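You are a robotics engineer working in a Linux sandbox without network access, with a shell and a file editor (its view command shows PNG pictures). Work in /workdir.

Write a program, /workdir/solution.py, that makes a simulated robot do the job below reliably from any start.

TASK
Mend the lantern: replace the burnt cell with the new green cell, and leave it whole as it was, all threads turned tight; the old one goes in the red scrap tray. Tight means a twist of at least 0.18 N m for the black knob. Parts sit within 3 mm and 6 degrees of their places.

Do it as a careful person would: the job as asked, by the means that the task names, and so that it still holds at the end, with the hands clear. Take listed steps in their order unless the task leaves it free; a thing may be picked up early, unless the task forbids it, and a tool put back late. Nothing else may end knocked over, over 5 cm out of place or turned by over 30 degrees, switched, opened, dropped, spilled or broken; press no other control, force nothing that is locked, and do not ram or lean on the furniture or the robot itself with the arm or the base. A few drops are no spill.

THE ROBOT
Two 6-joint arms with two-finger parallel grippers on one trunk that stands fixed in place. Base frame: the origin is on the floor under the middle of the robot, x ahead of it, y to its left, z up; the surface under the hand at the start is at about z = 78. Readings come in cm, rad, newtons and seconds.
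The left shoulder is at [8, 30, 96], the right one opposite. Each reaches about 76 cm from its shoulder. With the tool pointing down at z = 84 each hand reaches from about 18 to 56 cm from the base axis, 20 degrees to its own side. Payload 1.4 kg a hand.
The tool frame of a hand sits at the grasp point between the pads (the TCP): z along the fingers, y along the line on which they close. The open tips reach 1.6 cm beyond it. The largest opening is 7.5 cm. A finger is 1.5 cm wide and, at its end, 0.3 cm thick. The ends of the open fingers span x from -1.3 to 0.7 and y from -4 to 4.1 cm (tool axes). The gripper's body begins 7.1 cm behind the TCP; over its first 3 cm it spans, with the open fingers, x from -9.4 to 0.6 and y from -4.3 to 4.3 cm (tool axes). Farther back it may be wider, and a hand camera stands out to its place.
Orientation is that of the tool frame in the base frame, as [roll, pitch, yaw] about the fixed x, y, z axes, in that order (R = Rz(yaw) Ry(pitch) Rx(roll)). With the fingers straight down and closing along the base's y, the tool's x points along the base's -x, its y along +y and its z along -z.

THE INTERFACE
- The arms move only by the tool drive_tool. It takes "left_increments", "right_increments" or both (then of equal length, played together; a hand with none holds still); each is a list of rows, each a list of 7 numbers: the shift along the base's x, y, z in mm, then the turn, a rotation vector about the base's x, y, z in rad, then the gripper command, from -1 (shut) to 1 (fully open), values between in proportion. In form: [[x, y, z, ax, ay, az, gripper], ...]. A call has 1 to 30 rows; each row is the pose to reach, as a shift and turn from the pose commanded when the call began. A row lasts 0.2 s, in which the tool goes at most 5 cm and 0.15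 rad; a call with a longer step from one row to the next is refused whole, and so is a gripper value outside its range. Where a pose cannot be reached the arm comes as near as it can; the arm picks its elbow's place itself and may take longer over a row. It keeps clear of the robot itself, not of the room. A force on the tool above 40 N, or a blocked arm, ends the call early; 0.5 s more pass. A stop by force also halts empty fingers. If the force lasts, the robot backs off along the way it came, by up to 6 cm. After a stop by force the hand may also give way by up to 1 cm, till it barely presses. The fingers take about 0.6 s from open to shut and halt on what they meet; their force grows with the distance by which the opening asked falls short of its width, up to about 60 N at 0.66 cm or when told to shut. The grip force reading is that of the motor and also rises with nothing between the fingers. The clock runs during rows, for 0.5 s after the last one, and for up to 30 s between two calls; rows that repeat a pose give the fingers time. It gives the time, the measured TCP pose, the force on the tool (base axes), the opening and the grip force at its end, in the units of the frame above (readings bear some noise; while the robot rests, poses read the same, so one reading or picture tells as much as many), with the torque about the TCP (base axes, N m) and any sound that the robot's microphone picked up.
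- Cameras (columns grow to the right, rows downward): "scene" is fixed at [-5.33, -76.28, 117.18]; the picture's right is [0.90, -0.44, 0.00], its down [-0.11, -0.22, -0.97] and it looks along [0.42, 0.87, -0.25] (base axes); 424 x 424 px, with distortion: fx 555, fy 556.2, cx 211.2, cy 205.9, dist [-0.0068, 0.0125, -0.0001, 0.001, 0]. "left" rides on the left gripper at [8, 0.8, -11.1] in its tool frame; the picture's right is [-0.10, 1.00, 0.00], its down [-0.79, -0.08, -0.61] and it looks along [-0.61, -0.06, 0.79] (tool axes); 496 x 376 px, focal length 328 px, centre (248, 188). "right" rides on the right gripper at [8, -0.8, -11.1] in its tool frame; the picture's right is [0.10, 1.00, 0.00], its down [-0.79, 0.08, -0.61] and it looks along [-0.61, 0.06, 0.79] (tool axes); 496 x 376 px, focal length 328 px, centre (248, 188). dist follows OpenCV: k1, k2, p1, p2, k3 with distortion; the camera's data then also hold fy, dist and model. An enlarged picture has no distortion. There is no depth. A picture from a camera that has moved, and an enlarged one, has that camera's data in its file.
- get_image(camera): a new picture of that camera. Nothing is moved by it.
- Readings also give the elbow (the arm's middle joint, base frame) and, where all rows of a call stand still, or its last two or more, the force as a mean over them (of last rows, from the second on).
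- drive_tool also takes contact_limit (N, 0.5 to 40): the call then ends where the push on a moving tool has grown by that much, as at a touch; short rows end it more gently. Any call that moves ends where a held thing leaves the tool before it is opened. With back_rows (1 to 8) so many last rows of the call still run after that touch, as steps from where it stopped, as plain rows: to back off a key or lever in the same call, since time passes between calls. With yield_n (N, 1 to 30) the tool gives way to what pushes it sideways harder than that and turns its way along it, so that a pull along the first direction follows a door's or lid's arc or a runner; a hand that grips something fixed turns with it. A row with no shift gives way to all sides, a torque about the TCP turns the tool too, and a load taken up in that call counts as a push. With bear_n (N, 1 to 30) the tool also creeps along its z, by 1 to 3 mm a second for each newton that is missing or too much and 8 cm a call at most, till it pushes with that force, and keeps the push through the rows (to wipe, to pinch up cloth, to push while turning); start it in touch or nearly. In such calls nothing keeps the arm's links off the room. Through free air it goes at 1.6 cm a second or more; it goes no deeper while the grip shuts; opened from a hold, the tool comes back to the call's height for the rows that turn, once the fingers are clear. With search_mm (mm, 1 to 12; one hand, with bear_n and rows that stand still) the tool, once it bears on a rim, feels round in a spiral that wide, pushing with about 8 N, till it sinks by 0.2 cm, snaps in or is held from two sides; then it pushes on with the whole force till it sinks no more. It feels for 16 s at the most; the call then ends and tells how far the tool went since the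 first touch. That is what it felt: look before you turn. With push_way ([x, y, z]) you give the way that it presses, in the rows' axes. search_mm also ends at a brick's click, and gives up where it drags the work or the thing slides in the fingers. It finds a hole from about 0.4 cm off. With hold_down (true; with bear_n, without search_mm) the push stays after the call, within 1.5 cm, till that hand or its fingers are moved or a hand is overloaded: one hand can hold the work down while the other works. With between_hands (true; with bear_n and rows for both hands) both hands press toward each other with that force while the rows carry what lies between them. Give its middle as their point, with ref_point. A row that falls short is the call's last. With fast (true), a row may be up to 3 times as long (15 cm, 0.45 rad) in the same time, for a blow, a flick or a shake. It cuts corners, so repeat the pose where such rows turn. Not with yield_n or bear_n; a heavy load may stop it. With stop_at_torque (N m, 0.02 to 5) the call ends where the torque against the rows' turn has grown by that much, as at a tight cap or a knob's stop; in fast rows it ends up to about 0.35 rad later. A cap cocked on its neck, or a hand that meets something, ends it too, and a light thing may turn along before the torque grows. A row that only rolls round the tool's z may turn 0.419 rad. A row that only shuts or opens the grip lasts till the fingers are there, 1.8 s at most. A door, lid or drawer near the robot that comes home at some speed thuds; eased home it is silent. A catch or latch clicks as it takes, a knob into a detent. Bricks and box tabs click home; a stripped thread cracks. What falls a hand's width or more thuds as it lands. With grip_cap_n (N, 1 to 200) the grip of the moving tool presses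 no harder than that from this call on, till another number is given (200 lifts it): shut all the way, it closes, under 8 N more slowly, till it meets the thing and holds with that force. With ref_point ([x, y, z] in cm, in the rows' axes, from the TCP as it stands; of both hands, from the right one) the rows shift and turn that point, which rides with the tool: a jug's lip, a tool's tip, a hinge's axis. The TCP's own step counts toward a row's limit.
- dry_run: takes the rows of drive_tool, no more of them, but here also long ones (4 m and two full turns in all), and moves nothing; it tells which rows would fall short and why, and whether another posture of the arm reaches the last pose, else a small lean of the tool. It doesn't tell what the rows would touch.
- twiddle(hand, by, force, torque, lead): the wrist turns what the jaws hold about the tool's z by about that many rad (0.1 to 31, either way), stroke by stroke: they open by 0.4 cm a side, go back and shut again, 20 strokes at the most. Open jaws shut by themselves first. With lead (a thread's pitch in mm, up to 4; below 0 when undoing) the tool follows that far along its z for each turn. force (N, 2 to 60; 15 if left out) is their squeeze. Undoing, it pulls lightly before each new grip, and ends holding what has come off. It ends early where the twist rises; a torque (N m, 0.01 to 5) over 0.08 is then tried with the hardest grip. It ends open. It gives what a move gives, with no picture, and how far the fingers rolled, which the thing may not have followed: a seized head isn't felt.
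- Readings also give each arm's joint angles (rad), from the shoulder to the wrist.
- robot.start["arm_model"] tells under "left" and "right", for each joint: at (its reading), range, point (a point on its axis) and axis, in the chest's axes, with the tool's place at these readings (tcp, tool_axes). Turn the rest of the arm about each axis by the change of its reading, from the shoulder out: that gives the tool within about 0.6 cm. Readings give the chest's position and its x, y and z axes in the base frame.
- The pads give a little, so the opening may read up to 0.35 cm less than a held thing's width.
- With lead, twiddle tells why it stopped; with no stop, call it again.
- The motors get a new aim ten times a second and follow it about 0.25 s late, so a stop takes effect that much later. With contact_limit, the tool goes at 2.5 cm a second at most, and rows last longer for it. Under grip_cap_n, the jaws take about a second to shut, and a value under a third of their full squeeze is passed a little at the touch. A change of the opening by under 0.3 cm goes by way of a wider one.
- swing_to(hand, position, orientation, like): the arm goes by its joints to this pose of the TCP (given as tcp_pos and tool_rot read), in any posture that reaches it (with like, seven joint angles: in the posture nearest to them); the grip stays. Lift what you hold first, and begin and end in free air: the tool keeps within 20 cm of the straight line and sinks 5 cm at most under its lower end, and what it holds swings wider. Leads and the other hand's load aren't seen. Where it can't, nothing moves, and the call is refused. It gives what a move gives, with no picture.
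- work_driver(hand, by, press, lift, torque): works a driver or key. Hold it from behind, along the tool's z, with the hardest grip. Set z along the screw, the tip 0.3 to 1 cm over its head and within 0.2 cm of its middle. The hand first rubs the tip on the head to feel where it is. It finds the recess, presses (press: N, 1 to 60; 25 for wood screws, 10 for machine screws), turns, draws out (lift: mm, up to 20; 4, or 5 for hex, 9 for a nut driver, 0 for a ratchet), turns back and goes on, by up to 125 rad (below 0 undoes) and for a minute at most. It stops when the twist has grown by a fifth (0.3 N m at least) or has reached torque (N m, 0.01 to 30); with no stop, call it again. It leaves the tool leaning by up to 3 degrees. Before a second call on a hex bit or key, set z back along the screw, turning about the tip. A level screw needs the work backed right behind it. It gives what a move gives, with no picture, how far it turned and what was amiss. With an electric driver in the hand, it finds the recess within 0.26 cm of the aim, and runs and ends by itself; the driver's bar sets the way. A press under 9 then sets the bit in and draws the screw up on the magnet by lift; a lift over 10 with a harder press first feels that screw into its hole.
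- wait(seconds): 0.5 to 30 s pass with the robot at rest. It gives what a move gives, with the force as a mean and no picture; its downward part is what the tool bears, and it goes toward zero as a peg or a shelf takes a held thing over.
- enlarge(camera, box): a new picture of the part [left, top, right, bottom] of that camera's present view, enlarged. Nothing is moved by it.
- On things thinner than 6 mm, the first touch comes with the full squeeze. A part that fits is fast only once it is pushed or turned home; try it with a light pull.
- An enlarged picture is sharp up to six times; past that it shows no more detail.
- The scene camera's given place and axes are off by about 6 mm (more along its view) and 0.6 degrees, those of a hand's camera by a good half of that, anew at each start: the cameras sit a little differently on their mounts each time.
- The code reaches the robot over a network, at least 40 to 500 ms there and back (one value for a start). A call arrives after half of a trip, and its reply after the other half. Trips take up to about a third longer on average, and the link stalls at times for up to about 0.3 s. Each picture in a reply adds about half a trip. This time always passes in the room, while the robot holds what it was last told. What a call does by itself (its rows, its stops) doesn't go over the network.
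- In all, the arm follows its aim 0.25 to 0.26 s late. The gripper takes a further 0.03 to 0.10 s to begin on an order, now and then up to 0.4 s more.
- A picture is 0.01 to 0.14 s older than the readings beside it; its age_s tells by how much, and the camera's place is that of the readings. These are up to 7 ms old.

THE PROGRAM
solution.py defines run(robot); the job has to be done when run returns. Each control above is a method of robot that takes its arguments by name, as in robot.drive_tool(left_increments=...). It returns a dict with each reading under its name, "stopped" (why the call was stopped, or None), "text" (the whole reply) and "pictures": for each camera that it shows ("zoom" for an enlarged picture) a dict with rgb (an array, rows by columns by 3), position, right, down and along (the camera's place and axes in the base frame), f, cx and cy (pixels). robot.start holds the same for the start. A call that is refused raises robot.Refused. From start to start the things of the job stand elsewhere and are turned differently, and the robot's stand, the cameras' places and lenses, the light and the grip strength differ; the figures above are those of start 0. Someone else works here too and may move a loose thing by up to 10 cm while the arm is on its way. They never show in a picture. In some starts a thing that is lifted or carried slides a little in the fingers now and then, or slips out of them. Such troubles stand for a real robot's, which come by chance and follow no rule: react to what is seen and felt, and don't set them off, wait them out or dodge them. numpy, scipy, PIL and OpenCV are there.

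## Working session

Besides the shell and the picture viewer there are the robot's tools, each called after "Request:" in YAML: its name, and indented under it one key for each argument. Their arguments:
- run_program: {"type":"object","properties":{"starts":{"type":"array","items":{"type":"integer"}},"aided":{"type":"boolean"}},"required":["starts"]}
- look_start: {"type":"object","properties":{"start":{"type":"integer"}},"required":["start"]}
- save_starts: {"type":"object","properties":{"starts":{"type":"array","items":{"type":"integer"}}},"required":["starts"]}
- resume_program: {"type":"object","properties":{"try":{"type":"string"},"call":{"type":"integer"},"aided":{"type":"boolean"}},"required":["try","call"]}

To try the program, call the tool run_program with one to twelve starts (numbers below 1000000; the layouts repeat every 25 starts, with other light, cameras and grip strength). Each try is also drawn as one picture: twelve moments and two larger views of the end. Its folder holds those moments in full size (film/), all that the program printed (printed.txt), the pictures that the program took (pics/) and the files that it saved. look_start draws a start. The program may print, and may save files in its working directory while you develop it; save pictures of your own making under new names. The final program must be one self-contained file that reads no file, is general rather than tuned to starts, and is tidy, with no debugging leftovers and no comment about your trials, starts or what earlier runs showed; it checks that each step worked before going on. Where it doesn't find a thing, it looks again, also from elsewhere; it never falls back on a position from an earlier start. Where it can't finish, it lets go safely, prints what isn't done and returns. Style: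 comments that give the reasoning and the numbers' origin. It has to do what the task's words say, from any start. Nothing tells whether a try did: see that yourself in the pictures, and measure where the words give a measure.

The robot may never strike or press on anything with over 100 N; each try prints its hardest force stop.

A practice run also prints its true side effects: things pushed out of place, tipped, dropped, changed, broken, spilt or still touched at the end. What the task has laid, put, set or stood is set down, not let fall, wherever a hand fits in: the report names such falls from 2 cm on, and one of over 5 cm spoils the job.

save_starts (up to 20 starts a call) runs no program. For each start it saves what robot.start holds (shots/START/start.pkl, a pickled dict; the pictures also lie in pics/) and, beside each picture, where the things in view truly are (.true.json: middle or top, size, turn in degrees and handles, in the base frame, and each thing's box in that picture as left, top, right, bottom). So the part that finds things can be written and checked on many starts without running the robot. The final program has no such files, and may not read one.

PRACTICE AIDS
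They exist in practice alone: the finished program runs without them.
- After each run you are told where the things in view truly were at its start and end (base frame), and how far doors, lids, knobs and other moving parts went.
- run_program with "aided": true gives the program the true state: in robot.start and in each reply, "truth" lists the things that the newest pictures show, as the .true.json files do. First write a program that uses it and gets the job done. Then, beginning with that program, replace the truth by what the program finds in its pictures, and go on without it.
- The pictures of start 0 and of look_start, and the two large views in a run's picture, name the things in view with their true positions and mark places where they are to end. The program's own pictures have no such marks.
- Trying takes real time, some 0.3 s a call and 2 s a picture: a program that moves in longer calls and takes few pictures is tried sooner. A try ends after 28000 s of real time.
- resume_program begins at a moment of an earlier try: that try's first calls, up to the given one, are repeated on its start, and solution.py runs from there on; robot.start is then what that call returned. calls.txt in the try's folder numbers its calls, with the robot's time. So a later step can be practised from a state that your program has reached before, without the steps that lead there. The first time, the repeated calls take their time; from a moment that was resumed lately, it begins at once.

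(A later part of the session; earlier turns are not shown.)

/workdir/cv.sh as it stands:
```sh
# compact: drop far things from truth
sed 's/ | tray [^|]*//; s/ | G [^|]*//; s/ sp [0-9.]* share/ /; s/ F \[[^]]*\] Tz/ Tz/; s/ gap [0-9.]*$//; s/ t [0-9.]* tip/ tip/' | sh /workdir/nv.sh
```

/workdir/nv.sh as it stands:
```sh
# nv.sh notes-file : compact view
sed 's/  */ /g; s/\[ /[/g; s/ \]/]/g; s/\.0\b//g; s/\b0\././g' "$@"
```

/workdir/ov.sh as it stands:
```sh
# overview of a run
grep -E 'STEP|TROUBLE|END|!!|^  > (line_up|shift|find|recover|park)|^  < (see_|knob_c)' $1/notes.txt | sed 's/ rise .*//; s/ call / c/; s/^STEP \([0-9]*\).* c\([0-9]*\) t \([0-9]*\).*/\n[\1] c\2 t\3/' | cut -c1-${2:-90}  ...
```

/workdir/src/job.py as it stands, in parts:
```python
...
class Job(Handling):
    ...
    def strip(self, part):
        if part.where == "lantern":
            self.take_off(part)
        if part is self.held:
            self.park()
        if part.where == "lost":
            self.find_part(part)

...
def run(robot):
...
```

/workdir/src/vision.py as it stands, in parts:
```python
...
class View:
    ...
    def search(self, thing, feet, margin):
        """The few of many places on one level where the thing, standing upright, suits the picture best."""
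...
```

```bash
cd /workdir; for s in 30 32 34 36 40; do echo "== $s"; sh ov.sh runs/017_start$s 60; done
```

```text
== 30
;[0] c0 t0
[1] c3 t6;> find lantern 2.5;< see_button True ;< see_button False ;< see_button True ;< see_button True 
[2] c21 t41;> find new cell 1 -22
[3] c37 t74;< knob_comes_off True;> park
[4] c197 t422;> park
[5] c218 t461;> park
[6] c239 t498;< see_button False ;< see_wells 336;> shift_lantern 176.4 [47.2 4.81 78.8];< see_button False ;< see_wells 332;> shift_lantern 40.9 [47.2 4.81 78.8];< see_button False ;< see_wells 344;< see_tray True ;< see_tray True 
[7] c304 t621;> park;> line_up new cell 10.2 0
[8] c350 t697;< see_button False ;> shift_lantern 177.7 [47.2 4.81 78.8];< see_button False ;> shift_lantern 37 [47.2 4.81 78.8];< see_button False ;< see_button True ;> shift_lantern -61 [47.2 4.81 78.8];< see_button True 
[9] c404 t805;> line_up light tower 2 0
[10] c430 t850;> line_up hat 2.3 0
[11] c456 t894;> line_up knob 0 0;> line_up knob 0 .2;!! 635 stopped in row 5 (left hand): the arm was blocked
 ## TROUBLE the arm was stopped: stopped in row 5 (left hand;> recover;!! 636 None ['stops so far: 1'];!! 637 None ['stops so far: 1'];!! 638 None ['stops so far: 1'];!! 639 None ['stops so far: 1'];!! 640 None ['stops so far: 1'];!! 641 None ['stops so far: 1'];!! 642 None ['stops so far: 1'];< see_button True ;!! 644 None ['stops so far: 1'];!! 645 None ['stops so far: 1'];!! 647 None ['stops so far: 1'];!! 648 None ['stops so far: 1'];!! 650 None ['stops so far: 1'];!! 651 None ['stops so far: 1'];!! 652 None ['stops so far: 1'];!! 653 None ['stops so far: 1'];!! 654 None ['stops so far: 1'];!! 655 None ['stops so far: 1'];!! 656 None ['stops so far: 1'];!! 657 None ['stops so far: 1'];!! 658 None ['stops so far: 1'];!! 659 None ['stops so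 far: 1'];!! 660 None ['stops so far: 1'];!! 661 None ['stops so far: 1'];!! 662 None ['stops so far: 1'];!! 663 None ['stops so far: 1'];!! 664 None ['stops so far: 1'];!! 665 None ['stops so far: 1'];!! 666 None ['stops so far: 1'];!! 667 None ['stops so far: 1'];!! 668 None ['stops so far: 1'];!! 669 None ['stops so far: 1'];## TROUBLE the lantern isn't where it was;> recover;!! 671 None ['stops so far: 1'];!! 672 None ['stops so far: 1'];!! 673 None ['stops so far: 1'];!! 674 None ['stops so far: 1'];< see_button False ;!! 676 None ['stops so far: 1'];!! 677 None ['stops so far: 1'];!! 679 None ['stops so far: 1'];!! 680 None ['stops so far: 1'];!! 682 None ['stops so far: 1'];!! 683 None ['stops so far: 1'];!! 684 None ['stops so far: 1'];!! 685 None ['stops so far: 1'];!! 686 None ['stops so far: 1'];!! 687 None ['stops so far: 1'];!! 688 None ['stops so far: 1'];!! 689 None ['stops so far: 1'];!! 690 None ['stops so far: 1'];!! 691 None ['stops so far: 1'];!! 692 None ['stops so far: 1'];!! 693 None ['stops so far: 1'];!! 694 None ['stops so far: 1'];!! 695 None ['stops so far: 1'];## TROUBLE the lantern isn't where it was;> recover;!! 697 None ['stops so far: 1'];!! 698 None ['stops so far: 1'];!! 699 None ['stops so far: 1'];!! 700 None ['stops so far: 1'];## TROUBLE the lantern isn't where it was;> find lantern 1;!! 702 None ['stops so far: 1'];!! 704 None ['stops so far: 1'];!! 706 None ['stops so far: 1'];< see_button False ;!! 708 None ['stops so far: 1'];!! 709 None ['stops so far: 1'];!! 711 None ['stops so far: 1'];!! 712 None ['stops so far: 1'];!! 714 None ['stops so far: 1'];!! 715 None ['stops so far: 1'];!! 716 None ['stops so far: 1'];!! 717 None ['stops so far: 1'];!! 718 None ['stops so far: 1'];!! 719 None ['stops so far: 1'];!! 720 None ['stops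 so far: 1'];!! 721 None ['stops so far: 1'];## TROUBLE the lantern isn't where it was;> recover;!! 723 None ['stops so far: 1'];!! 724 None ['stops so far: 1'];!! 725 None ['stops so far: 1'];!! 726 None ['stops so far: 1'];## TROUBLE the lantern isn't where it was;> find lantern 1;!! 728 None ['stops so far: 1'];!! 730 None ['stops so far: 1'];!! 732 None ['stops so far: 1'];< see_button False ;!! 734 None ['stops so far: 1'];!! 735 None ['stops so far: 1'];!! 737 None ['stops so far: 1'];!! 738 None ['stops so far: 1'];!! 740 None ['stops so far: 1'];!! 741 None ['stops so far: 1'];!! 742 None ['stops so far: 1'];!! 743 None ['stops so far: 1'];!! 744 None ['stops so far: 1'];!! 745 None ['stops so far: 1'];!! 746 None ['stops so far: 1'];!! 747 None ['stops so far: 1'];## TROUBLE the lantern isn't where it was;## TROUBLE the lantern isn't where it was
[12] c748 t1486;> recover;!! 749 None ['stops so far: 1'];!! 750 None ['stops so far: 1'];!! 751 None ['stops so far: 1'];!! 752 None ['stops so far: 1'];## TROUBLE the lantern isn't where it was;> find lantern 1;!! 754 None ['stops so far: 1'];!! 756 None ['stops so far: 1'];!! 758 None ['stops so far: 1'];< see_button False ;!! 760 None ['stops so far: 1'];!! 761 None ['stops so far: 1'];END t 1512.5 real 2654;
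== 32
;[0] c0 t0
[1] c3 t5;> find lantern 2.5;< see_button True ;< see_button False ;< see_button True ;< see_button True ;< see_button True 
[2] c27 t44;> find new cell 1 -22
[3] c31 t51;< knob_comes_off True;> park
[4] c155 t307;!! 164 stopped in row 8 (left hand): the held thing left ;## TROUBLE the arm was stopped: stopped in row 8 (left hand;> recover;< see_button True ;> find hat 1 -8.7;## TROUBLE the hat cannot be found;> recover;< see_button True ;> find hat 1 -8.7;## TROUBLE the hat cannot be found;> recover;< see_button True ;> find hat 1 -8.7;## TROUBLE the hat cannot be found;> recover;< see_button True ;> find hat 1 -8.7;## TROUBLE the hat cannot be found;## TROUBLE the hat cannot be found
[5] c267 t524;> recover;< see_button True ;END t 535.6 real 1010;
== 34
;[0] c0 t0
[1] c3 t6;> find lantern 2.5;< see_button True ;< see_button False ;< see_button True ;## TROUBLE the lantern isn't where it was;> recover;> find lantern 2.5;< see_button True ;< see_button False ;< see_button True ;< see_button True 
[2] c36 t66;> find new cell 1 -22
[3] c40 t74;!! 141 None ["left hand out of reach, approached as far a;< knob_comes_off False;## TROUBLE the fingers missed their hold on the lantern;> recover;< see_button True ;> find knob 1 -22
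[4] c203 t417;> park
[5] c224 t453;> park
[6] c245 t488;< see_button True ;< see_wells 268;> shift_lantern -113.8 [49.31 15.19 78.79];< see_button False ;< see_wells 272;< see_tray False ;< see_tray False ;< see_tray False ;< see_tray False ;< see_tray False ;< see_tray True ;< see_tray True 
[7] c302 t592;> line_up new cell 1.7 0;> line_up new cell 1.7 .2;> line_up new cell 1.7 -.2;< see_button False ;## TROUBLE the new cell doesn't sit in its place;> recover;< see_button False ;> find new cell 1 -17.9;## TROUBLE the new cell cannot be found;> recover;< see_button False ;> find new cell 1 -17.9;## TROUBLE the new cell cannot be found;> recover;< see_button False ;> find new cell 1 -17.9;## TROUBLE the new cell cannot be found;> recover;< see_button False ;> find new cell 1 -17.9;## TROUBLE the new cell cannot be found;## TROUBLE the new cell cannot be found
[8] c502 t953;> recover;< see_button False ;END t 965.7 real 1609;
== 36
;[0] c0 t0
[1] c3 t5;> find lantern 2.5;< see_button True ;< see_button False ;< see_button True ;< see_button True ;< see_button True 
[2] c23 t36;> find new cell 1 -22
[3] c27 t43;< knob_comes_off True;> park
[4] c177 t330;> park
[5] c197 t361;> park
[6] c218 t391;< see_button True ;< see_wells 264;> shift_lantern -130.2 [47.43 10.02 78.83];< see_button False ;< see_wells 272;< see_tray False ;< see_tray False ;< see_tray False ;< see_tray False ;< see_tray True ;< see_tray True ;> park;## TROUBLE the tray is out of reach;> recover;< see_button False ;< see_tray False ;< see_tray False ;< see_tray False ;< see_tray False ;< see_tray True ;< see_tray True ;> park;## TROUBLE the tray is out of reach;> recover;< see_button False ;< see_tray False ;< see_tray False ;< see_tray False ;< see_tray False ;< see_tray True ;< see_tray True 
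[7] c346 t591;> line_up new cell 6.9 0
[8] c374 t629;< see_button False ;> shift_lantern 104.7 [47.43 10.02 78.83];< see_button True 
[9] c393 t662;> line_up light tower -5.4 0
[10] c422 t701;> line_up hat -5.6 0
[11] c450 t740;> line_up knob 0 0;## TROUBLE the lantern isn't where it was;> recover;## TROUBLE the lantern isn't where it was;> find lantern 1;< see_button False 
[12] c648 t1098;< see_button False ;< see_button False ;< see_button False ;> shift_lantern 180 [41.94 13.48 78.75];< see_button True 
[13] c672 t1142;END t 1146.4 real 2123;
== 40
;[0] c0 t0
[1] c3 t6;> find lantern 2.5;< see_button True ;< see_button False ;< see_button False ;< see_button True 
[2] c21 t38;> find new cell 1 -22
[3] c37 t65;< knob_comes_off True;> park
[4] c179 t372;> park
[5] c200 t408;> park
[6] c220 t441;< see_button True ;< see_wells 264;> shift_lantern -111 [49.41 19.61 78.81];< see_button False ;< see_wells 272;< see_tray False ;< see_tray False ;< see_tray False ;< see_tray False ;< see_tray False ;< see_tray True ;< see_tray True 
[7] c275 t542;> line_up new cell 6 0
[8] c300 t583;< see_button False ;> shift_lantern 93.1 [49.41 19.61 78.81];< see_button True 
[9] c318 t618;> line_up light tower -8.8 0
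[10] c347 t663;> line_up hat -8.9 0;## TROUBLE the lantern isn't where it was;> recover;< see_button False ;> line_up hat -9.2 0;## TROUBLE the lantern isn't where it was;> recover;< see_button False ;> line_up hat -9.2 0;## TROUBLE the lantern isn't where it was;> recover;< see_button False ;> line_up hat -9.2 0;## TROUBLE the lantern isn't where it was;> recover;< see_button False ;> line_up hat -9.2 0;## TROUBLE the lantern isn't where it was;## TROUBLE the lantern isn't where it was
[11] c419 t753;> recover;< see_button False ;> park;END t 782 real 1466;
```

```bash
cd /workdir; for s in 25 44 27 29 31 37 42; do echo "== $s"; sh ov.sh runs/017_start$s 50 | sed 's/< see_button/btn/g; s/< see_tray/tray/g; s/< knob_comes_off/off/g' | tr '\n' ' '; echo; done
```

```text
== 25
;[0] c0 t0 [1] c3 t6;> find lantern 2.5;btn True ;btn False ;btn True ;btn True ;btn True  [2] c23 t38;> find new cell 1 -22 [3] c27 t44;off True;> park [4] c147 t294;> park [5] c168 t326;> park [6] c189 t358;btn True ;< see_wells 268;> shift_lantern -123.9 [40.11 14.44 78.9];btn False ;< see_wells 264;tray True ;tray True  [7] c236 t433;> line_up new cell -5.6 0 [8] c263 t472;btn False ;> shift_lantern 118.8 [40.11 14.44 78.9];btn True  [9] c282 t506;> line_up light tower 3.4 0 [10] c309 t545;> line_up hat 4.1 0 [11] c335 t584;> park;> park;## TROUBLE the knob cannot be taken as it is need;> recover;btn True ;> park;> line_up knob 0 0 [12] c531 t939;btn True  [13] c533 t941;END t 945.5 real 1856; 
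== 44
;[0] c0 t0 [1] c3 t5;> find lantern 2.5;btn True ;btn False ;btn True ;btn True ;btn True  [2] c23 t37;> find new cell 1 -22 [3] c27 t43;off True;> park [4] c169 t323;> park [5] c189 t354;> park [6] c210 t387;btn True ;< see_wells 264;> shift_lantern -117.5 [48.07 14.66 78.88];btn False ;< see_wells 264;tray False ;tray False ;tray False ;tray False ;tray False ;tray True ;tray True  [7] c266 t478;> line_up new cell -2.1 0 [8] c293 t517;btn False ;> shift_lantern 108.4 [48.07 14.66 78.88];btn True  [9] c312 t551;> line_up light tower -6.5 0;## TROUBLE the lantern isn't where it was;> recover;btn True  [10] c347 t599;> line_up hat -6.9 0 [11] c373 t638;> line_up knob 0 0;## TROUBLE the lantern isn't where it was;> recover;btn False  [12] c557 t981;btn False ;btn False ;btn False ;> shift_lantern 180 [48.07 14.66 78.88];btn True ;> shift_lantern 33.1 [48.07 14.66 78.88];btn True  [13] c598 t1053;END t 1057.8 real 2043; 
== 27
;[0] c0 t0 [1] c3 t5;> find lantern 2.5;btn True ;btn False ;btn True ;btn True  [2] c21 t35;> find new cell 1 -22 [3] c25 t42;off True;> park [4] c165 t329;> park [5] c185 t361;> park [6] c205 t392;btn True ;< see_wells 268;> shift_lantern -109.9 [49.04 19.88 78.81];btn False ;< see_wells 272;tray False ;tray False ;tray False ;tray False ;tray False ;tray True ;tray True  [7] c261 t484;> line_up new cell .8 0 [8] c289 t524;btn False ;> shift_lantern 100.3 [49.04 19.88 78.81];btn True  [9] c309 t560;> line_up light tower -5.1 0;## TROUBLE the lantern isn't where it was;> recover;btn True  [10] c343 t607;> line_up hat -6.5 0 [11] c372 t651;> line_up knob 0 0;> line_up knob 0 .2 [12] c559 t995;btn True ;> shift_lantern 56.8 [49.04 19.88 78.81];btn True  [13] c579 t1028;END t 1032 real 2037; 
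== 29
;[0] c0 t0 [1] c3 t6;> find lantern 2.5;btn True ;btn False ;btn True ;btn True ;btn True  [2] c23 t38;> find new cell 1 -22 [3] c27 t45;off True;> park [4] c167 t328;> park [5] c188 t362;> park [6] c209 t394;btn True ;< see_wells 268;> shift_lantern -122.4 [48.95 15.74 78.83];btn False ;< see_wells 268;tray False ;tray False ;tray False ;tray False ;tray True ;tray True ;## TROUBLE the left arm cannot reach [55. -4.1 8;> recover;btn False ;tray True ;## TROUBLE the left arm cannot reach [54.4 -4.2 8;> recover;btn False ;tray True ;## TROUBLE the burnt cell isn't in the tray;> recover;btn False ;tray False ;tray False ;tray False ;tray False ;tray True ;> find burnt cell 1 -35.3;> park;tray True  [7] c342 t612;> line_up new cell -2 0 [8] c371 t653;btn False ;> shift_lantern 108.6 [48.95 15.74 78.83];btn True  [9] c390 t688;> line_up light tower -1.3 0 [10] c417 t727;> line_up hat -1.2 0 [11] c445 t769;> line_up knob 0 0;> line_up knob 0 .2;> line_up knob 0 -.2;> line_up knob 0 .3 [12] c643 t1121;btn True ;> shift_lantern 44.6 [48.95 15.74 78.83];btn True  [13] c661 t1150;END t 1154.9 real 2117; 
== 31
;[0] c0 t0 [1] c3 t6;> find lantern 2.5;btn True ;btn False ;btn True ;btn True ;btn True  [2] c23 t44;> find new cell 1 -22 [3] c27 t51;off True;> park [4] c148 t334;> park [5] c168 t369;> park [6] c188 t406;btn True ;< see_wells 272;> shift_lantern -105.9 [43.35 25.68 78.84];btn False ;< see_wells 268;tray True ;tray True  [7] c235 t494;> line_up new cell -5.9 0 [8] c264 t544;btn False ;> shift_lantern 105.5 [43.35 25.68 78.84];btn True  [9] c285 t585;> line_up light tower 4.1 0 [10] c314 t634;> line_up hat 4.2 0 [11] c342 t682;> line_up knob 0 0 [12] c475 t980;btn True  [13] c477 t983;END t 987.9 real 1916; 
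== 37
;[0] c0 t0 [1] c3 t6;> find lantern 2.5;btn True ;btn False ;btn True ;btn True ;btn True  [2] c23 t46;> find new cell 1 -22 [3] c27 t55;off True;> park [4] c156 t368;> park [5] c176 t406;> park [6] c196 t444;btn True ;< see_wells 268;> shift_lantern -102.1 [43.4 24.53 78.85];btn False ;< see_wells 272;tray True ;tray True  [7] c242 t535;> line_up new cell 1.8 0 [8] c269 t583;btn False ;> shift_lantern 93.6 [43.4 24.53 78.85];btn True  [9] c288 t623;> line_up light tower -4.1 0 [10] c316 t674;> line_up hat -3.8 0 [11] c344 t725;> line_up knob 0 0 [12] c486 t1059;btn True ;> shift_lantern 11 [43.4 24.53 78.85];btn True  [13] c504 t1092;END t 1096.8 real 2001; 
== 42
;[0] c0 t0 [1] c3 t6;> find lantern 2.5;btn True ;btn False ;btn True ;btn True ;btn True  [2] c23 t39;> find new cell 1 -22 [3] c31 t55;off True;> park [4] c161 t331;> park [5] c181 t363;> park [6] c201 t395;btn True ;< see_wells 272;> shift_lantern -114.8 [39.06 19.4 78.79];btn False ;< see_wells 272;tray False ;tray True ;tray True  [7] c247 t468;> line_up new cell -2 0 [8] c273 t509;btn False ;> shift_lantern 109.9 [39.06 19.4 78.79];btn True  [9] c294 t546;> line_up light tower -2.7 0 [10] c321 t585;> line_up hat -2.5 0 [11] c350 t627;> line_up knob 0 0 [12] c490 t904;btn True  [13] c492 t906;END t 910.5 real 1810; 
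```

```bash
cd /workdir; sed -i "s/grep -E 'STEP/grep -v 'None ..stops so far' \$1\/notes.txt | grep -E 'STEP/; s/)' \$1\/notes.txt | sed/)' | sed/" ov.sh; cat > st.sh <<'E'
# st.sh run k : notes of one step
awk -v k="$2" '/^STEP/{on=($2==k)} on' runs/$1/notes.txt | grep -v 'None ..stops so far'
E
cat > scr.py <<'E'
"""compact table of strokes"""
import sys,re,subprocess
t=subprocess.run(['sh','st.sh',sys.argv[1],sys.argv[2]],capture_output=True,text=True).stdout.split('\n')
out=''
for l in t:
    l=re.sub(r' +',' ',l).replace('[ ','[').replace(' ]',']')
    if '> regrip' in l: out+='\n'+'z'+l.split()[2]+' '
    elif '= rel' in l:
        B=re.search(r'B ([\d.]+) ([-\d.]+) ([\d.]+) y(-?\d+)( t\S+)?',l);K=re.search(r'K [\d.]+ [-\d.]+ ([\d.]+) y(-?\d+)',l)
        out+=f"B{B.groups('') if B else ''} K{K.groups() if K else ''} ".replace("'",'').replace(', )',')').replace(', ',' ')
    elif ' mv ' in l:
        m=re.search(r'mv (\d+).*err \[(.*?)\] \[(.*?)\] P (\S+) F \[(.*?)\] Tz (\S+) gap (\S+)',l)
        if float(m[4])>1: e=[float(x) for x in m[2].split()];out+=f"|{m[1]} P{m[4]} e{e[0]:.1f},{e[1]:.1f},{e[2]:.1f} T{m[6]} "
    elif 'TROUBLE' in l or '!!' in l or 'line_up' in l or 'comes_off' in l: out+='\n'+l.strip()[:150]+'\n'
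print(re.sub(r'\b0\.','.',out))
E
python3 scr.py 017_start36 11
```

```text
B(48 10.1 86.2 -96) K(79.6 -49) B(48 10.1 86.2 -96) K(79.6 -49) 
> line_up knob 0 0
B(48 10.1 86.2 -96) K(95.5 -81) B(48 10.1 86.2 -96) K(95.1 -81) B(48 10.1 86.2 -96) K(95.1 -81) B(48.1 10.1 86.2 -96  t1) K(94.1 -81) |473 P12 e0.1,-.1,-.1 T0.05 |474 P12 e0.1,-.1,-.2 T0.05 
z14.6 B(48 10.2 86.2 -96) K(94 -151) |481 P18 e-.1,.1,-.8 T0.0 |482 P18 e0.0,-.2,-.9 T0.11 
z14.5 B(47.9 10.2 86.2 -96) K(94 70) |488 P18 e-.1,.1,-.5 T0.04 |489 P18 e-.0,-.2,-.8 T0.1 
z14.5 B(47.9 10.2 86.2 -97) K(93.9 -69) |495 P18 e-.0,.1,-.7 T0.02 |496 P18 e0.1,-.2,-.9 T0.11 
z14.5 B(47.9 10.2 86.2 -97) K(93.9 151) |504 P18 e-.1,.2,-.8 T-.05 |505 P18 e-.1,-.2,-1.1 T0.1 
z14.4 B(47.8 10.2 86.2 -98) K(93.9 11) |511 P18 e-.1,.1,-.8 T0.06 |512 P18 e-.1,-.3,-1.0 T0.09 
z14.4 B(47.8 10.2 86.2 -98) K(93.8 -129) |518 P18 e-.0,.2,-.8 T0.08 |519 P18 e0.0,-.2,-1.0 T0.11 
z14.3 B(47.7 10.2 86.2 -99) K(93.8 92) |525 P18 e-.0,.2,-.9 T0.04 |526 P18 e0.0,-.3,-1.1 T0.11 
z14.3 B(47.7 10.3 86.2 -100) K(93.7 -48) |534 P18 e-.2,.4,-1.2 T-.04 |535 P18 e-.1,-.5,-1.5 T0.08 
z14.3 B(47.5 10.2 86.2 -102) K(93.7 172) |543 P18 e-.2,.5,-1.4 T-.02 |544 P18 e-.1,-.5,-1.6 T0.07 
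z14.2 B(47.2 10.2 86.2 -106) K(93.7 30) |552 P18 e0.2,.2,-1.1 T0.06 |553 P18 e0.3,-.4,-1.4 T0.08 
z14.2 B(47.2 10.2 86.2 -108) K(93.6 -110) |561 P18 e-.1,.2,-.9 T-.05 |562 P18 e0.0,-.4,-1.1 T0.09 
z14.2 B(47.1 10.2 86.2 -108) K(93.6 110) |569 P18 e-.1,.2,-.8 T-.01 |570 P18 e0.0,-.3,-1.1 T0.12 
z14.1 B(47 10.2 86.2 -109) K(93.6 -30) |577 P18 e-.1,.2,-1.0 T0.06 |578 P18 e0.1,-.3,-1.2 T0.09 
z14.1 B(47 10.2 86.2 -109) K(93.5 -170) |585 P18 e-.1,.2,-1.1 T0.05 |586 P18 e-.1,-.3,-1.4 T0.11 
z14.0 B(46.9 10.2 86.2 -110) K(93.5 50) |593 P27 e-.1,.4,-1.7 T0.04 |594 P27 e-.3,-.6,-2.2 T0.12 |595 P27 e-.2,-.7,-2.1 T0.17 |596 P27 e-.1,-.7,-2.0 T0.19 |597 P27 e0.0,-.7,-2.0 T0.2 
z14.0 B(46.8 10.3 86.2 -112) K(93.4 -87) |604 P27 e-.2,.5,-1.8 T0.04 |605 P27 e-.4,.6,-2.0 T0.17 |606 P27 e-.6,.5,-2.0 T0.24 |607 P27 e-.7,.3,-2.1 T0.26 |608 P27 e-1.0,.3,-2.1 T0.24 |609 P27 e-1.4,.1,-2.1 T0.22 |610 P27 e-1.8,-.2,-2.1 T0.16 |611 P27 e-2.2,-.5,-2.0 T0.14 |612 P27 e-2.5,-.9,-2.1 T0.2 |613 P27 e-2.7,-1.1,-2.0 T0.2 |614 P27 e-3.0,-1.6,-2.4 T0.2 |615 P27 e-3.1,-1.9,-2.4 T0.13 |616 P27 e-3.2,-2.3,-2.3 T0.17 |617 P27 e-3.0,-2.9,-2.0 T0.14 |618 P27 e-2.5,-3.4,-1.6 T0.13 
z14.0 
## TROUBLE the lantern isn't where it was

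## TROUBLE the lantern isn't where it was
B(42.9 13.5 86.2 140) K(93.4 141) B(42.9 13.5 86.2 140) K(93.4 141) 
z14.0 B(42.9 13.5 86.2 140) K(93.4 141) |642 P27 e0.0,.4,-1.2 T0.04 |643 P27 e-1.7,.3,-1.5 T0.56 B(41.7 13.8 86.2 106) K(93.4 82) 
```

```bash
cd /workdir; grep -H '< span' runs/017_*/notes.txt | sed 's/runs.017_//; s/.notes.txt//' | sh nv.sh; sh st.sh 017_start36 11 | grep -E 'mv (58[3-9]|59.|60.|61.|64[0-3]) |shut' | tail -42 | sh nv.sh | cut -c1-150
```

```text
start25: < span 100 15 [. -.09 .19 7.59 -1.2 1.04 -.01 .82] -.5324935786396062 [-.18 -.14 .09]
start27: < span 70 30 [-. -.34 -.26 -1.03 .08 .58 .03 1.05] .13498784467769942 [-.29 -.45 .81]
start29: < span 70 30 [. -.14 -.44 -.1 2.54 -1.34 -.01 .82] .3340486155085156 [.06 .13 -.35]
start30: < span 70 40 [-. -.14 -.27 3.84 -.66 -.36 -.02 1.02] -.2171994748797218 [-.04 -.21 .79]
start30: < span 90 15 [-. 2.18 -.76 3.93 -.71 -.61 -.04 .96] -.23803821632652306 [-.03 -.18 .8]
start30: < span 95 15 [-. 2.14 -.78 4. -.72 -.6 -.02 .92] -.32787997558146126 [-.04 -.16 .8]
start30: < span 100 15 [-. 2.18 -.8 4.04 -.74 -.6 -. .92] -.4112790044354359 [-.05 -.14 .8]
start31: < span 80 15 [. -.27 .08 .03 2.34 .3 .08 .72] .25809305041511477 [-.04 -.04 -.06]
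start32: < span 80 15 [-. -.3 -.3 .84 -1.48 .77 .07 .86] .1835371388709467 [.14 .23 -.33]
start34: < span 65 30 [. .37 -.31 -1.22 1.01 -.09 -.02 .69] .23010178496756106 [.04 -.17 .45]
start36: < span 70 30 [-. -.13 -.05 2.87 .68 .99 -. .74] .2168737909576484 [.07 -.11 -.31]
start36: < span 80 15 [-. 1.74 .14 2.69 .71 1.01 -.1 .75] .2725308670065353 [.09 -.1 -.31]
start37: < span 80 15 [-. -.44 -.05 -.09 -1.47 .09 .08 .82] .37725745938295896 [-.18 -.01 -.04]
start40: < span 70 35 [-. -.22 -.65 -1.63 -.54 1.51 .02 1.] .2872221497845708 [-.03 . .34]
start42: < span 80 15 [-. -.24 -.2 -1.74 -2.16 -1.48 .04 .7] .29294462974104485 [-.07 -.19 .38]
start44: < span 70 30 [. .05 -.17 1.32 -.2 3.39 .02 .8] .0729056766452244 [.39 -.22 -.06]
 shut 40 2.68 32.5
 shut 40 2.72 35.3
 shut 40 2.74 33.5
 shut 40 2.72 32.7
 shut 40 2.68 31.8
 shut 40 2.68 33.3
 shut 40 2.7 32.5
 shut 40 2.68 32.9
 mv 583 t 992.5 tip [45.72 9.91 14.03] err [-.04 .01 -.05] [-.1 . .2] P 0 F [-3. 3. -1.] Tz .01 gap 5.48
 shut 40 2.7 33.3
 mv 585 t 996 tip [45.44 10.04 12.94] err [-.14 .25 -1.13] [.7 1.5 -.] P 18 F [3. -2. 11.] Tz .05 gap 2.7
 mv 586 t 1001.4 tip [45.65 10.67 12.72] err [-.07 -.35 -1.35] [1.3 2. .4] P 18 F [-4. -1. 13.] Tz .11 gap 2.7
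 mv 589 t 1007.1 tip [45.54 10.05 13.96] err [-.07 .22 -.07] [.1 .4 -.1] P 0 F [-5. 5. -3.] Tz -.03 gap 5.5
 mv 591 t 1008.6 tip [45.74 9.94 14.09] err [.01 -.02 .06] [-.1 -.1 .1] P 0 F [2. -1. -.] Tz -.01 gap 5.5
 shut 60 2.68 55
 mv 593 t 1011.1 tip [45.32 10.26 12.28] err [-.06 .43 -1.74] [1.3 1.9 .2] P 27 F [3. -2. 17.] Tz .04 gap 2.68
 mv 594 t 1015.8 tip [45.05 10.62 11.85] err [-.31 -.64 -2.17] [1.2 3. -.5] P 27 F [-2. -3. 20.] Tz .12 gap 2.68
 mv 595 t 1017.4 tip [45.12 10.63 11.91] err [-.2 -.67 -2.08] [1.2 2.8 -.3] P 27 F [-1. -3. 20.] Tz .17 gap 2.68
 mv 596 t 1018.9 tip [45.17 10.59 11.98] err [-.06 -.69 -2.01] [1.3 3. -.3] P 27 F [-3. -2. 20.] Tz .19 gap 2.68
 mv 597 t 1020.5 tip [45.25 10.61 12.03] err [.03 -.66 -1.96] [1.5 3. .1] P 27 F [-2. -2. 20.] Tz .2 gap 2.68
 mv 600 t 1026.5 tip [45.62 10.04 13.87] err [-. .12 -.12] [.1 .3 -.1] P 0 F [-5. 6. -2.] Tz -.04 gap 5.48
 mv 602 t 1027.9 tip [45.62 9.86 14.13] err [-.06 -.06 .11] [.1 -.1 .3] P 0 F [4. -2. -.] Tz .01 gap 5.48
 shut 60 2.68 54.8
 mv 604 t 1031 tip [45.1 10.21 12.27] err [-.18 .48 -1.75] [1.5 2. .2] P 27 F [3. -3. 18.] Tz .04 gap 2.68
 mv 605 t 1032.6 tip [44.86 10.26 12.] err [-.39 .58 -2.02] [1.5 2.4 .6] P 27 F [3. -5. 19.] Tz .17 gap 2.68
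 mv 606 t 1034.2 tip [44.76 10.23 11.96] err [-.57 .51 -2.05] [1.3 2.5 .6] P 27 F [4. -4. 20.] Tz .24 gap 2.68
 mv 607 t 1035.7 tip [44.69 10.17 11.95] err [-.7 .35 -2.06] [1.2 2.8 1.1] P 27 F [4. -3. 20.] Tz .26 gap 2.68
 mv 608 t 1037.3 tip [44.44 10.14 11.91] err [-.96 .26 -2.09] [.8 3.2 .8] P 27 F [3. -4. 20.] Tz .24 gap 2.68
 mv 609 t 1038.9 tip [44.03 10.11 11.91] err [-1.37 .13 -2.09] [.5 4.1 -.1] P 27 F [3. -5. 19.] Tz .22 gap 2.68
 mv 610 t 1040.5 tip [43.57 10.08 11.93] err [-1.81 -.16 -2.06] [.7 4.9 -.6] P 27 F [3. -5. 20.] Tz .16 gap 2.68
 mv 611 t 1042.1 tip [43.1 10.15 11.95] err [-2.22 -.49 -2.04] [.9 5.6 -.7] P 27 F [2. -4. 21.] Tz .14 gap 2.68
 mv 612 t 1043.6 tip [42.69 10.28 11.9] err [-2.51 -.88 -2.09] [1.4 6.6 -.8] P 27 F [1. -5. 22.] Tz .2 gap 2.68
 mv 613 t 1045.2 tip [42.44 10.6 11.97] err [-2.69 -1.15 -2.02] [1.7 7. -.8] P 27 F [-1. -4. 22.] Tz .2 gap 2.68
 mv 614 t 1046.8 tip [42. 10.92 11.58] err [-2.97 -1.59 -2.41] [2.9 8.5 -.4] P 27 F [-3. -3. 24.] Tz .2 gap 2.68
 mv 615 t 1048.4 tip [41.77 11.3 11.6] err [-3.12 -1.94 -2.39] [3.5 9. .1] P 27 F [-4. -2. 24.] Tz .13 gap 2.68
 mv 616 t 1050 tip [41.65 11.94 11.7] err [-3.22 -2.33 -2.29] [4.4 9.9 .5] P 27 F [-5. -2. 23.] Tz .17 gap 2.68
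 mv 617 t 1051.9 tip [42.01 12.96 11.97] err [-2.95 -2.94 -2.03] [6.5 10. 1.6] P 27 F [-4. 1. 24.] Tz .14 gap 2.68
 mv 618 t 1054 tip [42.62 13.56 12.39] err [-2.45 -3.35 -1.62] [7.9 8.6 1.8] P 27 F [-4. 1. 24.] Tz .13 gap 2.68
 mv 640 t 1086.9 tip [41.9 13.19 13.98] err [.11 -.04 .02] [.2 -.4 .3] P 0 F [-5. 3. -2.] Tz -.05 gap 5.48
 shut 60 2.68 55.1
 mv 642 t 1089.5 tip [41.4 13.42 12.72] err [.02 .43 -1.25] [1.1 1.7 .4] P 27 F [. . 16.] Tz .04 gap 2.68
 mv 643 t 1092.5 tip [39.86 13.97 12.51] err [-1.69 .29 -1.46] [1. 4.5 3.5] P 27 F [1. -2. 22.] Tz .56 gap 2.68
```

```bash
cd /workdir; for s in 44 42 31; do echo "== $s"; python3 scr.py 017_start$s 11 | tail -8 | cut -c1-700; done
```

```text
== 44
z14.1 B(47.6 15.1 86.2 -106) K(93.6 -28) |489 P18 e0.0,.3,-.8 T0.04 |490 P18 e0.3,-.5,-1.0 T0.07 
z14.1 B(47.5 15.1 86.2 -107) K(93.5 -168) |496 P18 e0.1,.2,-.8 T0.03 |497 P18 e0.3,-.5,-1.0 T0.07 
z14.0 B(47.4 15.1 86.2 -108) K(93.5 52) |504 P27 e0.1,.4,-1.3 T0.08 |505 P27 e-.1,-.6,-1.8 T0.08 |506 P27 e0.0,-.6,-1.7 T0.15 |507 P27 e0.1,-.7,-1.7 T0.15 |508 P27 e0.2,-.8,-1.7 T0.14 
z14.0 B(47.3 15.1 86.2 -111) K(93.4 -83) |516 P27 e0.0,.4,-1.4 T-.03 |517 P27 e-.3,.6,-1.6 T0.2 |518 P27 e-.4,.4,-1.7 T0.27 |519 P27 e-.7,.3,-1.7 T0.26 |520 P27 e-1.1,.2,-1.7 T0.23 |521 P27 e-1.4,-.0,-1.7 T0.33 |522 P27 e-1.7,-.3,-1.7 T0.32 |523 P27 e-2.0,-.6,-1.7 T0.25 |524 P27 e-2.2,-.7,-1.6 T0.27 |525 P27 e-2.6,-1.1,-2.1 T0.27 |526 P27 e-2.8,-1.4,-2.0 T0.18 |527 P27 e-3.0,-1.7,-2.0 T0.25 |528 P27 e-3.1,-2.0,-1.9 T0.21 |529 P27 e-3.1,-2.2,-1.9 T0.22 |530 P27 e-3.0,-2.4,-1.9 T0.2 |531 P27 e-2.9,-2.6,-1.8 T0.2 |532 P27 e-2.7,-2.8,-1.7 T0.17 |533 P27 e-2.7,-2.8,-1.6 T0.18 
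z14.0 
## TROUBLE the lantern isn't where it was
B(44.1 18.7 86.2 145) K(93.4 143) B(44.1 18.7 86.2 145) K(93.4 143) 
z14.0 B(44.1 18.7 86.2 145) K(93.4 143) |551 P27 e-.1,.4,-.8 T-.02 |552 P27 e-2.8,-.2,-1.5 T0.43 B(41.8 18.8 86.2 101) K(93.4 85) 
== 42
z14.3 B(38.2 20.4 86.2 -93) K(93.7 -48) |425 P18 e-.0,.1,-.2 T0.1 |426 P18 e-.0,-.1,-.3 T0.11 
z14.3 B(38.2 20.4 86.2 -93) K(93.7 153) |433 P18 e-.0,.1,-.2 T-.01 |434 P18 e-.1,-.1,-.3 T0.07 
z14.2 B(38.3 20.3 86.2 -93) K(93.7 -7) |440 P18 e-.0,.1,-.2 T0.08 |441 P18 e0.1,-.1,-.3 T0.06 
z14.2 B(38.3 20.3 86.2 -94) K(93.6 -167) |447 P18 e-.1,.1,-.2 T0.09 |448 P18 e0.0,-.1,-.4 T0.1 
z14.1 B(38.3 20.3 86.2 -94) K(93.6 33) |455 P18 e-.1,.1,-.2 T0.06 |456 P18 e-.2,-.1,-.3 T0.07 
z14.1 B(38.3 20.3 86.2 -94) K(93.5 -126) |463 P18 e0.0,.1,-.3 T0.09 |464 P18 e-.0,-.1,-.4 T0.07 
z14.0 B(38.3 20.3 86.2 -94) K(93.5 73) |470 P27 e0.0,.2,-.4 T-.06 |471 P27 e-.1,-.2,-.7 T0.12 |472 P27 e-.1,-.2,-.6 T0.13 |473 P27 e-.1,-.2,-.4 T0.21 
z14.0 B(38.3 20.3 86.2 -95) K(93.4 -85) |480 P27 e-.0,.2,-.3 T-.03 |481 P27 e-.1,.4,-.6 T0.19 |482 P27 e-.1,.4,-.6 T0.29 |483 P27 e-.2,.3,-.6 T0.37 |484 P27 e-.2,.3,-.6 T0.4 |485 P27 e-.3,.2,-.6 T0.54 B(38.3 20.3 86.2 -97) K(93.4 -123) 
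== 31
z14.3 B(43 25 86.2 -87) K(93.7 -48) |414 P18 e-.1,.1,-.1 T0.04 |415 P18 e-.0,.0,-.1 T0.06 
z14.3 B(43 25 86.2 -88) K(93.7 152) |421 P18 e0.0,-.1,-.1 T0.04 |422 P18 e0.0,.1,-.2 T0.08 
z14.2 B(43 25 86.2 -88) K(93.7 -8) |428 P18 e-.0,-.0,-.0 T0.03 |429 P18 e-.1,.0,-.2 T0.04 
z14.2 B(43 25 86.2 -88) K(93.6 -167) |435 P18 e0.0,.0,-.2 T-.03 |436 P18 e0.1,.1,-.2 T0.08 
z14.1 B(43 25 86.2 -88) K(93.6 33) |442 P18 e0.0,-.1,-.1 T0.07 |443 P18 e-.0,.1,-.2 T0.07 
z14.1 B(43 25 86.2 -88) K(93.5 -126) |449 P18 e0.0,-.0,-.1 T0.04 |450 P18 e-.1,.1,-.2 T0.07 
z14.0 B(43 25 86.2 -89) K(93.5 74) |456 P27 e0.0,.2,-.6 T0.05 |457 P27 e-.1,-.1,-.6 T0.12 |458 P27 e-.1,-.1,-.6 T0.13 |459 P27 e-.1,-.1,-.5 T0.16 
z14.0 B(43 25 86.2 -89) K(93.4 -85) |465 P27 e-.0,.0,-.6 T0.03 |466 P27 e0.0,.2,-.4 T0.2 |467 P27 e-.0,.2,-.4 T0.21 |468 P27 e-.0,.1,-.4 T0.35 |469 P27 e-.1,.1,-.4 T0.38 |470 P27 e-.1,.1,-.4 T0.48 B(43 25.1 86.2 -92) K(93.4 -119) 
```

```bash
cd /workdir; ls runs/017_start36 | head -30 | tr '\n' ' '; sed -n '590,594p' runs/017_start36/calls.txt | cut -c1-400; sh st.sh 017_start32 4 | head -24 | sh cv.sh | cut -c1-230; for s in 25; do python3 scr.py 017_start$s 11 | tail -4 | cut -c1-600; done
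```

```text
calls.txt cp_0.pkl cp_1.pkl cp_10.pkl cp_11.pkl cp_12.pkl cp_13.pkl cp_2.pkl cp_3.pkl cp_4.pkl cp_5.pkl cp_6.pkl cp_7.pkl cp_8.pkl cp_9.pkl film film.png log.pkl notes.txt pics printed.txt solution.py 590 1007.2 s get_image
591 1008.6 s drive_tool
592 1009.5 s drive_tool
593 1011.1 s drive_tool
594 1015.8 s drive_tool
STEP 4 take off the hat call 155 t 307.6 real 723
 < way_in (0, 25) hat [43.04 24.26 90.31] rise 2238
 > take hat 0 25
 mv 157 tip [37.73 25.25 16.65] err [-.05 .16 -.16] [.2 .2 .2] P 0 Tz .03
 fit 158 lantern .91 foot [43. 24.48 -.] tilt [.1 -.1] moved [-.03 .2 -.]
 = rel head 0 || gc 40.6 35.3 82 y-167 | T 43.4 24.8 86.9 y-86| H 43.5 24.9 91.4 y-86 | K 37.3 43.3 79.6 y-55 | B 43.5 24.8 86.2 y-86
 mv 159 tip [41.38 24.63 13.86] err [-.05 -.08 .07] [-.2 .2 -.] P 0 Tz -.03
 fit 160 lantern .83 foot [42.88 24.32 .06] tilt [.3 .1] moved [-.11 -.14 .06]
 = rel head 0 || gc 40.6 35.3 82 y-167 | T 43.4 24.8 86.9 y-86| H 43.5 24.9 91.4 y-86 | K 37.3 43.3 79.6 y-55 | B 43.5 24.8 86.2 y-86
 mv 161 tip [42.55 24.39 12.72] err [-.05 -.01 -.14] [-.1 . .1] P 0 Tz 0
 shut 15 2.3 15.4
 > lift
 mv 163 tip [42.79 24.38 13.44] err [.15 . -.11] [-. -.2 .] P 0 Tz -.03
 !! 164 stopped in row 8 (left hand): the held thing left the tool; the commanded pose is now the measured one ['stopped in row 8 (left hand): the held thing left the tool; the commanded pose is now the measured one']
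 ## TROUBLE the arm was stopped: stopped in row 8 (left hand): the held thing left the tool; the commanded pose is now the measured one
 > recover
 mv 167 tip [37.73 25.16 21.71] err [-.02 -.02 .22] [-. -.3 -.] P 0 Tz 0
 mv 168 tip [34.76 25.58 25.21] err [-.03 -.05 .49] [-.2 -1. -.1] P 0 Tz -.02
 < find_command
 mv 171 tip [31.57 26.94 13.47] err [-.03 .06 -.22] [-. .1 -.2] P 0 Tz .01
 fit 172 lantern .87 foot [42.93 24.37 .19] tilt [1.4 -.4] moved [.19 -.03 .19]
 = rel head 0 || gc 40.6 35.3 82 y-167 | T 43.4 24.8 86.9 y-86| H 43.5 24.8 91.4 y-86 | K 37.3 43.3 79.6 y-55 | B 43.5 24.8 86.2 y-86
 < see_button True rise 2238
 > find hat 1 -8.7
z14.2 B(42.5 15.1 86.2 -90) K(93.6 36) |490 P18 e-.1,-.1,-.4 T0.03 |492 P18 e-.1,.1,-.6 T0.11 
z14.1 B(42.5 15.1 86.2 -91) K(93.6 -164) |498 P18 e-.1,-.1,-.2 T0.01 |500 P18 e-.1,.1,-.4 T0.16 
z14.1 B(42.4 15.1 86.2 -91) K(93.5 -3) |508 P18 e-.0,-.0,-.5 T0.0 |510 P18 e-.1,.1,-.6 T0.12 
z14.0 B(42.3 15.2 86.2 -92) K(93.5 157) |517 P27 e-.1,-.0,-1.1 T0.0 |518 P27 e-.1,-.1,-.7 T0.07 |519 P27 e-.1,-.1,-.7 T0.08 |520 P27 e-.2,-.1,-.7 T0.14 |521 P27 e-.2,-.1,-.7 T0.13 |522 P27 e-.2,-.1,-.7 T0.22 |523 P27 e-.2,-.2,-.7 T0.21 |524 P27 e-.2,-.2,-.7 T0.31 |525 P27 e-.2,-.2,-.7 T0.38 |526 P27 e-.2,-.3,-.7 T0.47 B(42.1 15.2 86.2 -96) K(93.4 61) 
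```

```bash
cd /workdir; python3 scr.py 017_start34 3 | tail -12 | cut -c1-400; sh st.sh 017_start34 3 | sed -n '/mv 16[0-9]/,$p' | head -60 | sh cv.sh | grep -v '^ fit' | cut -c1-170 | sed 's/ gc [^|]*|//; s/ T [^|]*|//; s/ H [^|]*|//'
```

```text
!! 141 None ["left hand out of reach, approached as far as the arm can: row 1 (row 1: the arm can't take that pose from this posture; short by .0 cm 

z14.4 B(48.6 15 86.2 -87) K(93.9 27) |147 P18 e-.1,-.1,-.4 T-.1 |148 P18 e-.2,.1,-.4 T-.05 
z14.5 B(48.6 14.9 86.2 -86) K(93.9 157) |156 P18 e-.2,-.1,-.4 T-.03 |157 P18 e-.3,.1,-.4 T-.07 
z14.5 B(48.6 14.9 86.2 -86) K(93.9 -76) |165 P18 e-.1,-.1,-.4 T-.07 |166 P18 e-.3,.1,-.4 T-.06 
z14.5 B(48.7 14.9 86.2 -86) K(94 54) |174 P18 e-.2,-.0,-.3 T-.02 |175 P18 e-.2,.1,-.3 T-.05 
z14.6 B(48.7 14.9 86.2 -85) K(94 -176) |183 P18 e-.2,-.1,-.3 T-.02 |184 P18 e-.3,.1,-.3 T-.11 
< knob_comes_off False rise 2200

z14.6 B(48.7 14.9 86.2 -85) K(79.6 46) 
## TROUBLE the fingers missed their hold on the lantern
B(48.7 14.9 86.2 -85) K(79.6 46) 
 mv 160 tip [49.33 15.79 14.4] err [-.25 -.12 -.05] [.9 -1.8 .1] P 0 Tz .05
 = rel head 1 || K 48.6 14.9 93.9 y-76 | B 48.6 14.9 86.2 y-86
 mv 162 tip [49.33 15.77 14.41] err [-.27 -.14 -.04] [.8 -1.8 .] P 0 Tz -.01
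 mv 163 tip [49.37 15.75 14.41] err [-.25 -.11 -.04] [.8 -1.9 -.] P 0 Tz .02
 shut 40 2.72 36
 mv 165 tip [49.33 15.64 14.02] err [-.15 -.12 -.43] [.7 -.7 -.2] P 18 Tz -.07
 mv 166 tip [48.82 14.81 14.03] err [-.3 .15 -.42] [1.3 4. -.8] P 18 Tz -.06
 mv 167 tip [48.93 14.73 14.4] err [-.29 .05 -.08] [.8 3. -.6] P 0 Tz -.04
 > regrip 14.5 -65 2.8 40
 mv 169 tip [49.44 15.71 14.36] err [-.2 -.04 -.13] [.9 -1.8 .1] P 0 Tz .06
 = rel head 1 || K 48.7 14.9 94 y54 | B 48.7 14.9 86.2 y-86
 mv 171 tip [49.5 15.71 14.41] err [-.19 .04 -.1] [.8 -1.9 -.1] P 0 Tz .03
 mv 172 tip [49.57 15.7 14.54] err [-.18 .1 .03] [.8 -2. -.] P 0 Tz 0
 shut 40 2.72 35.2
 mv 174 tip [49.39 15.68 14.21] err [-.17 -.04 -.3] [.8 -1. .] P 18 Tz -.02
 mv 175 tip [48.86 14.84 14.21] err [-.24 .12 -.3] [1.5 3.7 -1.1] P 18 Tz -.05
 mv 176 tip [48.95 14.79 14.56] err [-.23 .05 .02] [1. 2.9 -.6] P 0 Tz -.02
 > regrip 14.6 -65 2.8 40
 mv 178 tip [49.46 15.66 14.64] err [-.15 -. .1] [.9 -1.8 -.1] P 0 Tz .08
 = rel head 1 || K 48.7 14.9 94 y-176 | B 48.7 14.9 86.2 y-85
 mv 180 tip [49.47 15.73 14.66] err [-.23 . .13] [.7 -1.8 -.1] P 0 Tz .09
 mv 181 tip [49.48 15.73 14.63] err [-.23 .01 .09] [.7 -1.8 .] P 0 Tz -.06
 shut 40 2.72 35.2
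 mv 183 tip [49.4 15.64 14.23] err [-.16 -.06 -.31] [.5 -1. -.] P 18 Tz -.02
 mv 184 tip [48.86 14.8 14.2] err [-.27 .12 -.33] [1.3 4. -1.5] P 18 Tz -.11
 mv 185 tip [48.97 14.77 14.57] err [-.22 .04 .01] [.8 2.9 -.6] P 0 Tz -.03
 mv 186 tip [49.23 15.28 15.05] err [.32 .21 -.51] [1.1 2.7 -.] P 0 Tz .04
 < knob_comes_off False rise 2200
 mv 188 tip [49.12 15.07 15.] err [.08 .15 .44] [1.4 2.3 -.5] P 0 Tz -.02
 > regrip 14.6 -65 2.8 40
 mv 190 tip [49.38 15.51 14.52] err [-.02 -.11 -.05] [.8 -1.8 .3] P 0 Tz .05
 = rel head 1 || K 53.5 32.4 79.6 y46 | B 48.7 14.9 86.2 y-85
 mv 192 tip [49.6 15.67 14.73] err [-.16 .1 .15] [.8 -2. .1] P 0 Tz .05
 mv 193 tip [49.6 15.67 14.73] err [-.16 .1 .15] [.8 -2. .1] P 0 Tz .04
 shut 40 0 .2
 ## TROUBLE the fingers missed their hold on the lantern
 > recover
 mv 197 tip [49.89 20.91 19.1] err [-.19 .03 .32] [.9 -2.5 -.1] P 0 Tz .09
 mv 198 tip [37.76 20.08 13.95] err [-.56 -.13 -.35] [3.1 1.6 -1.2] P 0 Tz -.09
 = rel head 1 || K 53.5 32.4 79.6 y46 | B 48.7 14.9 86.2 y-85
 < see_button True rise 2200
 > find knob 1 -22
 mv 200 tip [26.2 21.7 23.51] err [-.16 -.18 .51] [1.7 -.2 -.9] P 0 Tz -.03
 mv 202 tip [43.99 28.22 7.36] err [.47 .08 -.22] [1.4 1.9 -.5] P 0 Tz -.09
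```

```bash
cd /workdir; grep -h 'out of reach' runs/017_*/notes.txt | grep -v TROUBLE | cut -c1-420; sh st.sh 017_start40 10 | grep -E 'fit|line_up|TROU|= rel' | head -14 | sh cv.sh | cut -c1-150; for s in 44 27; do sh st.sh 017_start$s 9 | grep -B4 TROUBLE | sh cv.sh | cut -c1-150; done; sh st.sh 017_start34 1 | grep -B3 TROUBLE | sh cv.sh | cut -c1-150;  sh st.sh 017_start34 7 | grep -B9 -m1 TROUBLE | sh cv.sh | cut -c1-150
```

```text
   !! 141 None ["left hand out of reach, approached as far as the arm can: row 1 (row 1: the arm can't take that pose from this posture; short by 0.0 cm and 0.052 rad)"]
 fit 350 hat .85 foot [46.59 44.73 -.07] tilt [.7 -.1] moved [-.42 -.33 -.22]
 = rel head -7 || gc 47.9 18.7 82.5 y165 | T 48.1 20.1 86.9 y-89| H 45.8 44.9 79.9 y-47 | K 38.9 9.8 79.6 y-98 | B 48.1 20.1 86.2 y-98
 fit 352 hat .83 foot [46.53 44.69 -.07] tilt [.6 -.1] moved [-.05 -.05 .]
 = rel head -7 || gc 47.9 18.7 82.5 y165 | T 48.1 20.1 86.9 y-89| H 45.8 44.9 79.9 y-47 | K 38.9 9.8 79.6 y-98 | B 48.1 20.1 86.2 y-98
 fit 356 hat .87 foot [43.67 43.59 4.12] tilt [.9 -.] moved [.01 -.03 .03]
 fit 356 hat .87 foot [43.67 43.59 4.12] tilt [1. -.] moved [.01 -.03 .03]
 > line_up hat -8.9 0
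 fit 358 hat .81 foot [43.41 21.98 15.89] tilt [.3 -.1] moved [-.02 .02 .01]
 fit 358 hat .81 foot [43.41 21.98 15.89] tilt [.3 -.1] moved [-.02 .02 .01]
 fit 359 lantern .98 foot [48.61 19.89 .11] tilt [. .2] moved [-.06 .17 .11]
 = rel [-5.41 1.4 15.78] head -7 || gc 47.9 18.7 82.5 y165 | T 48.1 20.1 86.9 y-89| H 42.7 22.2 95.8 y-89 | K 38.9 9.8 79.6 y-98 | bc 49.1 -8.7 82.4 y
 fit 361 lantern .94 foot [48.68 19.9 .09] tilt [.1 .1] moved [.08 -.01 .09]
 = rel [-3.02 .84 15.59] head -7 || gc 47.9 18.7 82.5 y165 | T 48.1 20.1 86.9 y-89| H 45.1 21.4 95.6 y-89 | K 38.9 9.8 79.6 y-98 | bc 49.1 -8.7 82.4 y
 fit 363 lantern .00 foot [48.69 19.91 .] tilt [. .] moved [. . .]
 mv 337 tip [47.23 14.91 5.73] err [.04 . .43] [-.4 -.5 .1] P .5 Tz .04
 > let_go lantern
 mv 340 tip [42.96 17.06 9.79] err [.17 .04 .03] [-.4 -.6 -.1] P 0 Tz .08
 fit 341 lantern .55 foot [47.52 14.75 .17] tilt [.1 .1] moved [.09 -.05 .17]
 ## TROUBLE the lantern isn't where it was
 mv 333 tip [48.07 19.94 6.21] err [.13 .05 .45] [-.2 -.6 .1] P .5 Tz -.02
 > let_go lantern
 mv 336 tip [43.58 21.56 10.3] err [.18 .11 .06] [-.1 -.2 .2] P 0 Tz .05
 fit 337 lantern .54 foot [48.11 19.85 .17] tilt [-.1 .1] moved [.13 -.05 .17]
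 ## TROUBLE the lantern isn't where it was
 < see_button True rise 0
 mv 14 tip [38.59 19.88 11.13] err [-.06 .11 -.16] [.2 .4 .] P 0 Tz .07
 fit 15 lantern .49 foot [48.79 15.37 .56] tilt [-3.1 1.1] moved [-.95 .28 .55]
 ## TROUBLE the lantern isn't where it was
 < seat_miss None new cell rise 2200
 mv 366 tip [37.93 20.79 14.25] err [-.22 .13 -.25] [1.7 .4 -.7] P 0 Tz .06
 fit 367 lantern .90 foot [49.24 15.88 .1] tilt [-.5 .1] moved [-.08 -.09 .1]
 = rel head -105 || gc 47.2 16.3 82.5 y-48 | gc 49.9 15.2 82.5 y159 | T 43.2 26.8 82.1 y-72| H 43.6 40.5 79.9 y-47 | K 53.5 32.4 79.6 y46 | bc 50.2 -1
 < see_button False rise 2200
 fit 368 lantern .89 foot [49.23 15.89 .09] tilt [-.1 .] moved [.01 -. .09]
 = rel head -105 || gc 47.2 16.3 82.5 y-48 | gc 49.9 15.2 82.5 y159 | T 43.2 26.8 82.1 y-72| H 43.6 40.5 79.9 y-47 | K 53.5 32.4 79.6 y46 | bc 50.2 -1
 fit 368 new cell .38 foot [47.84 16.31 .38] tilt [-.1 .1] moved [-. .01 -.15]
 < seat_miss None new cell rise 2200
 ## TROUBLE the new cell doesn't sit in its place
```

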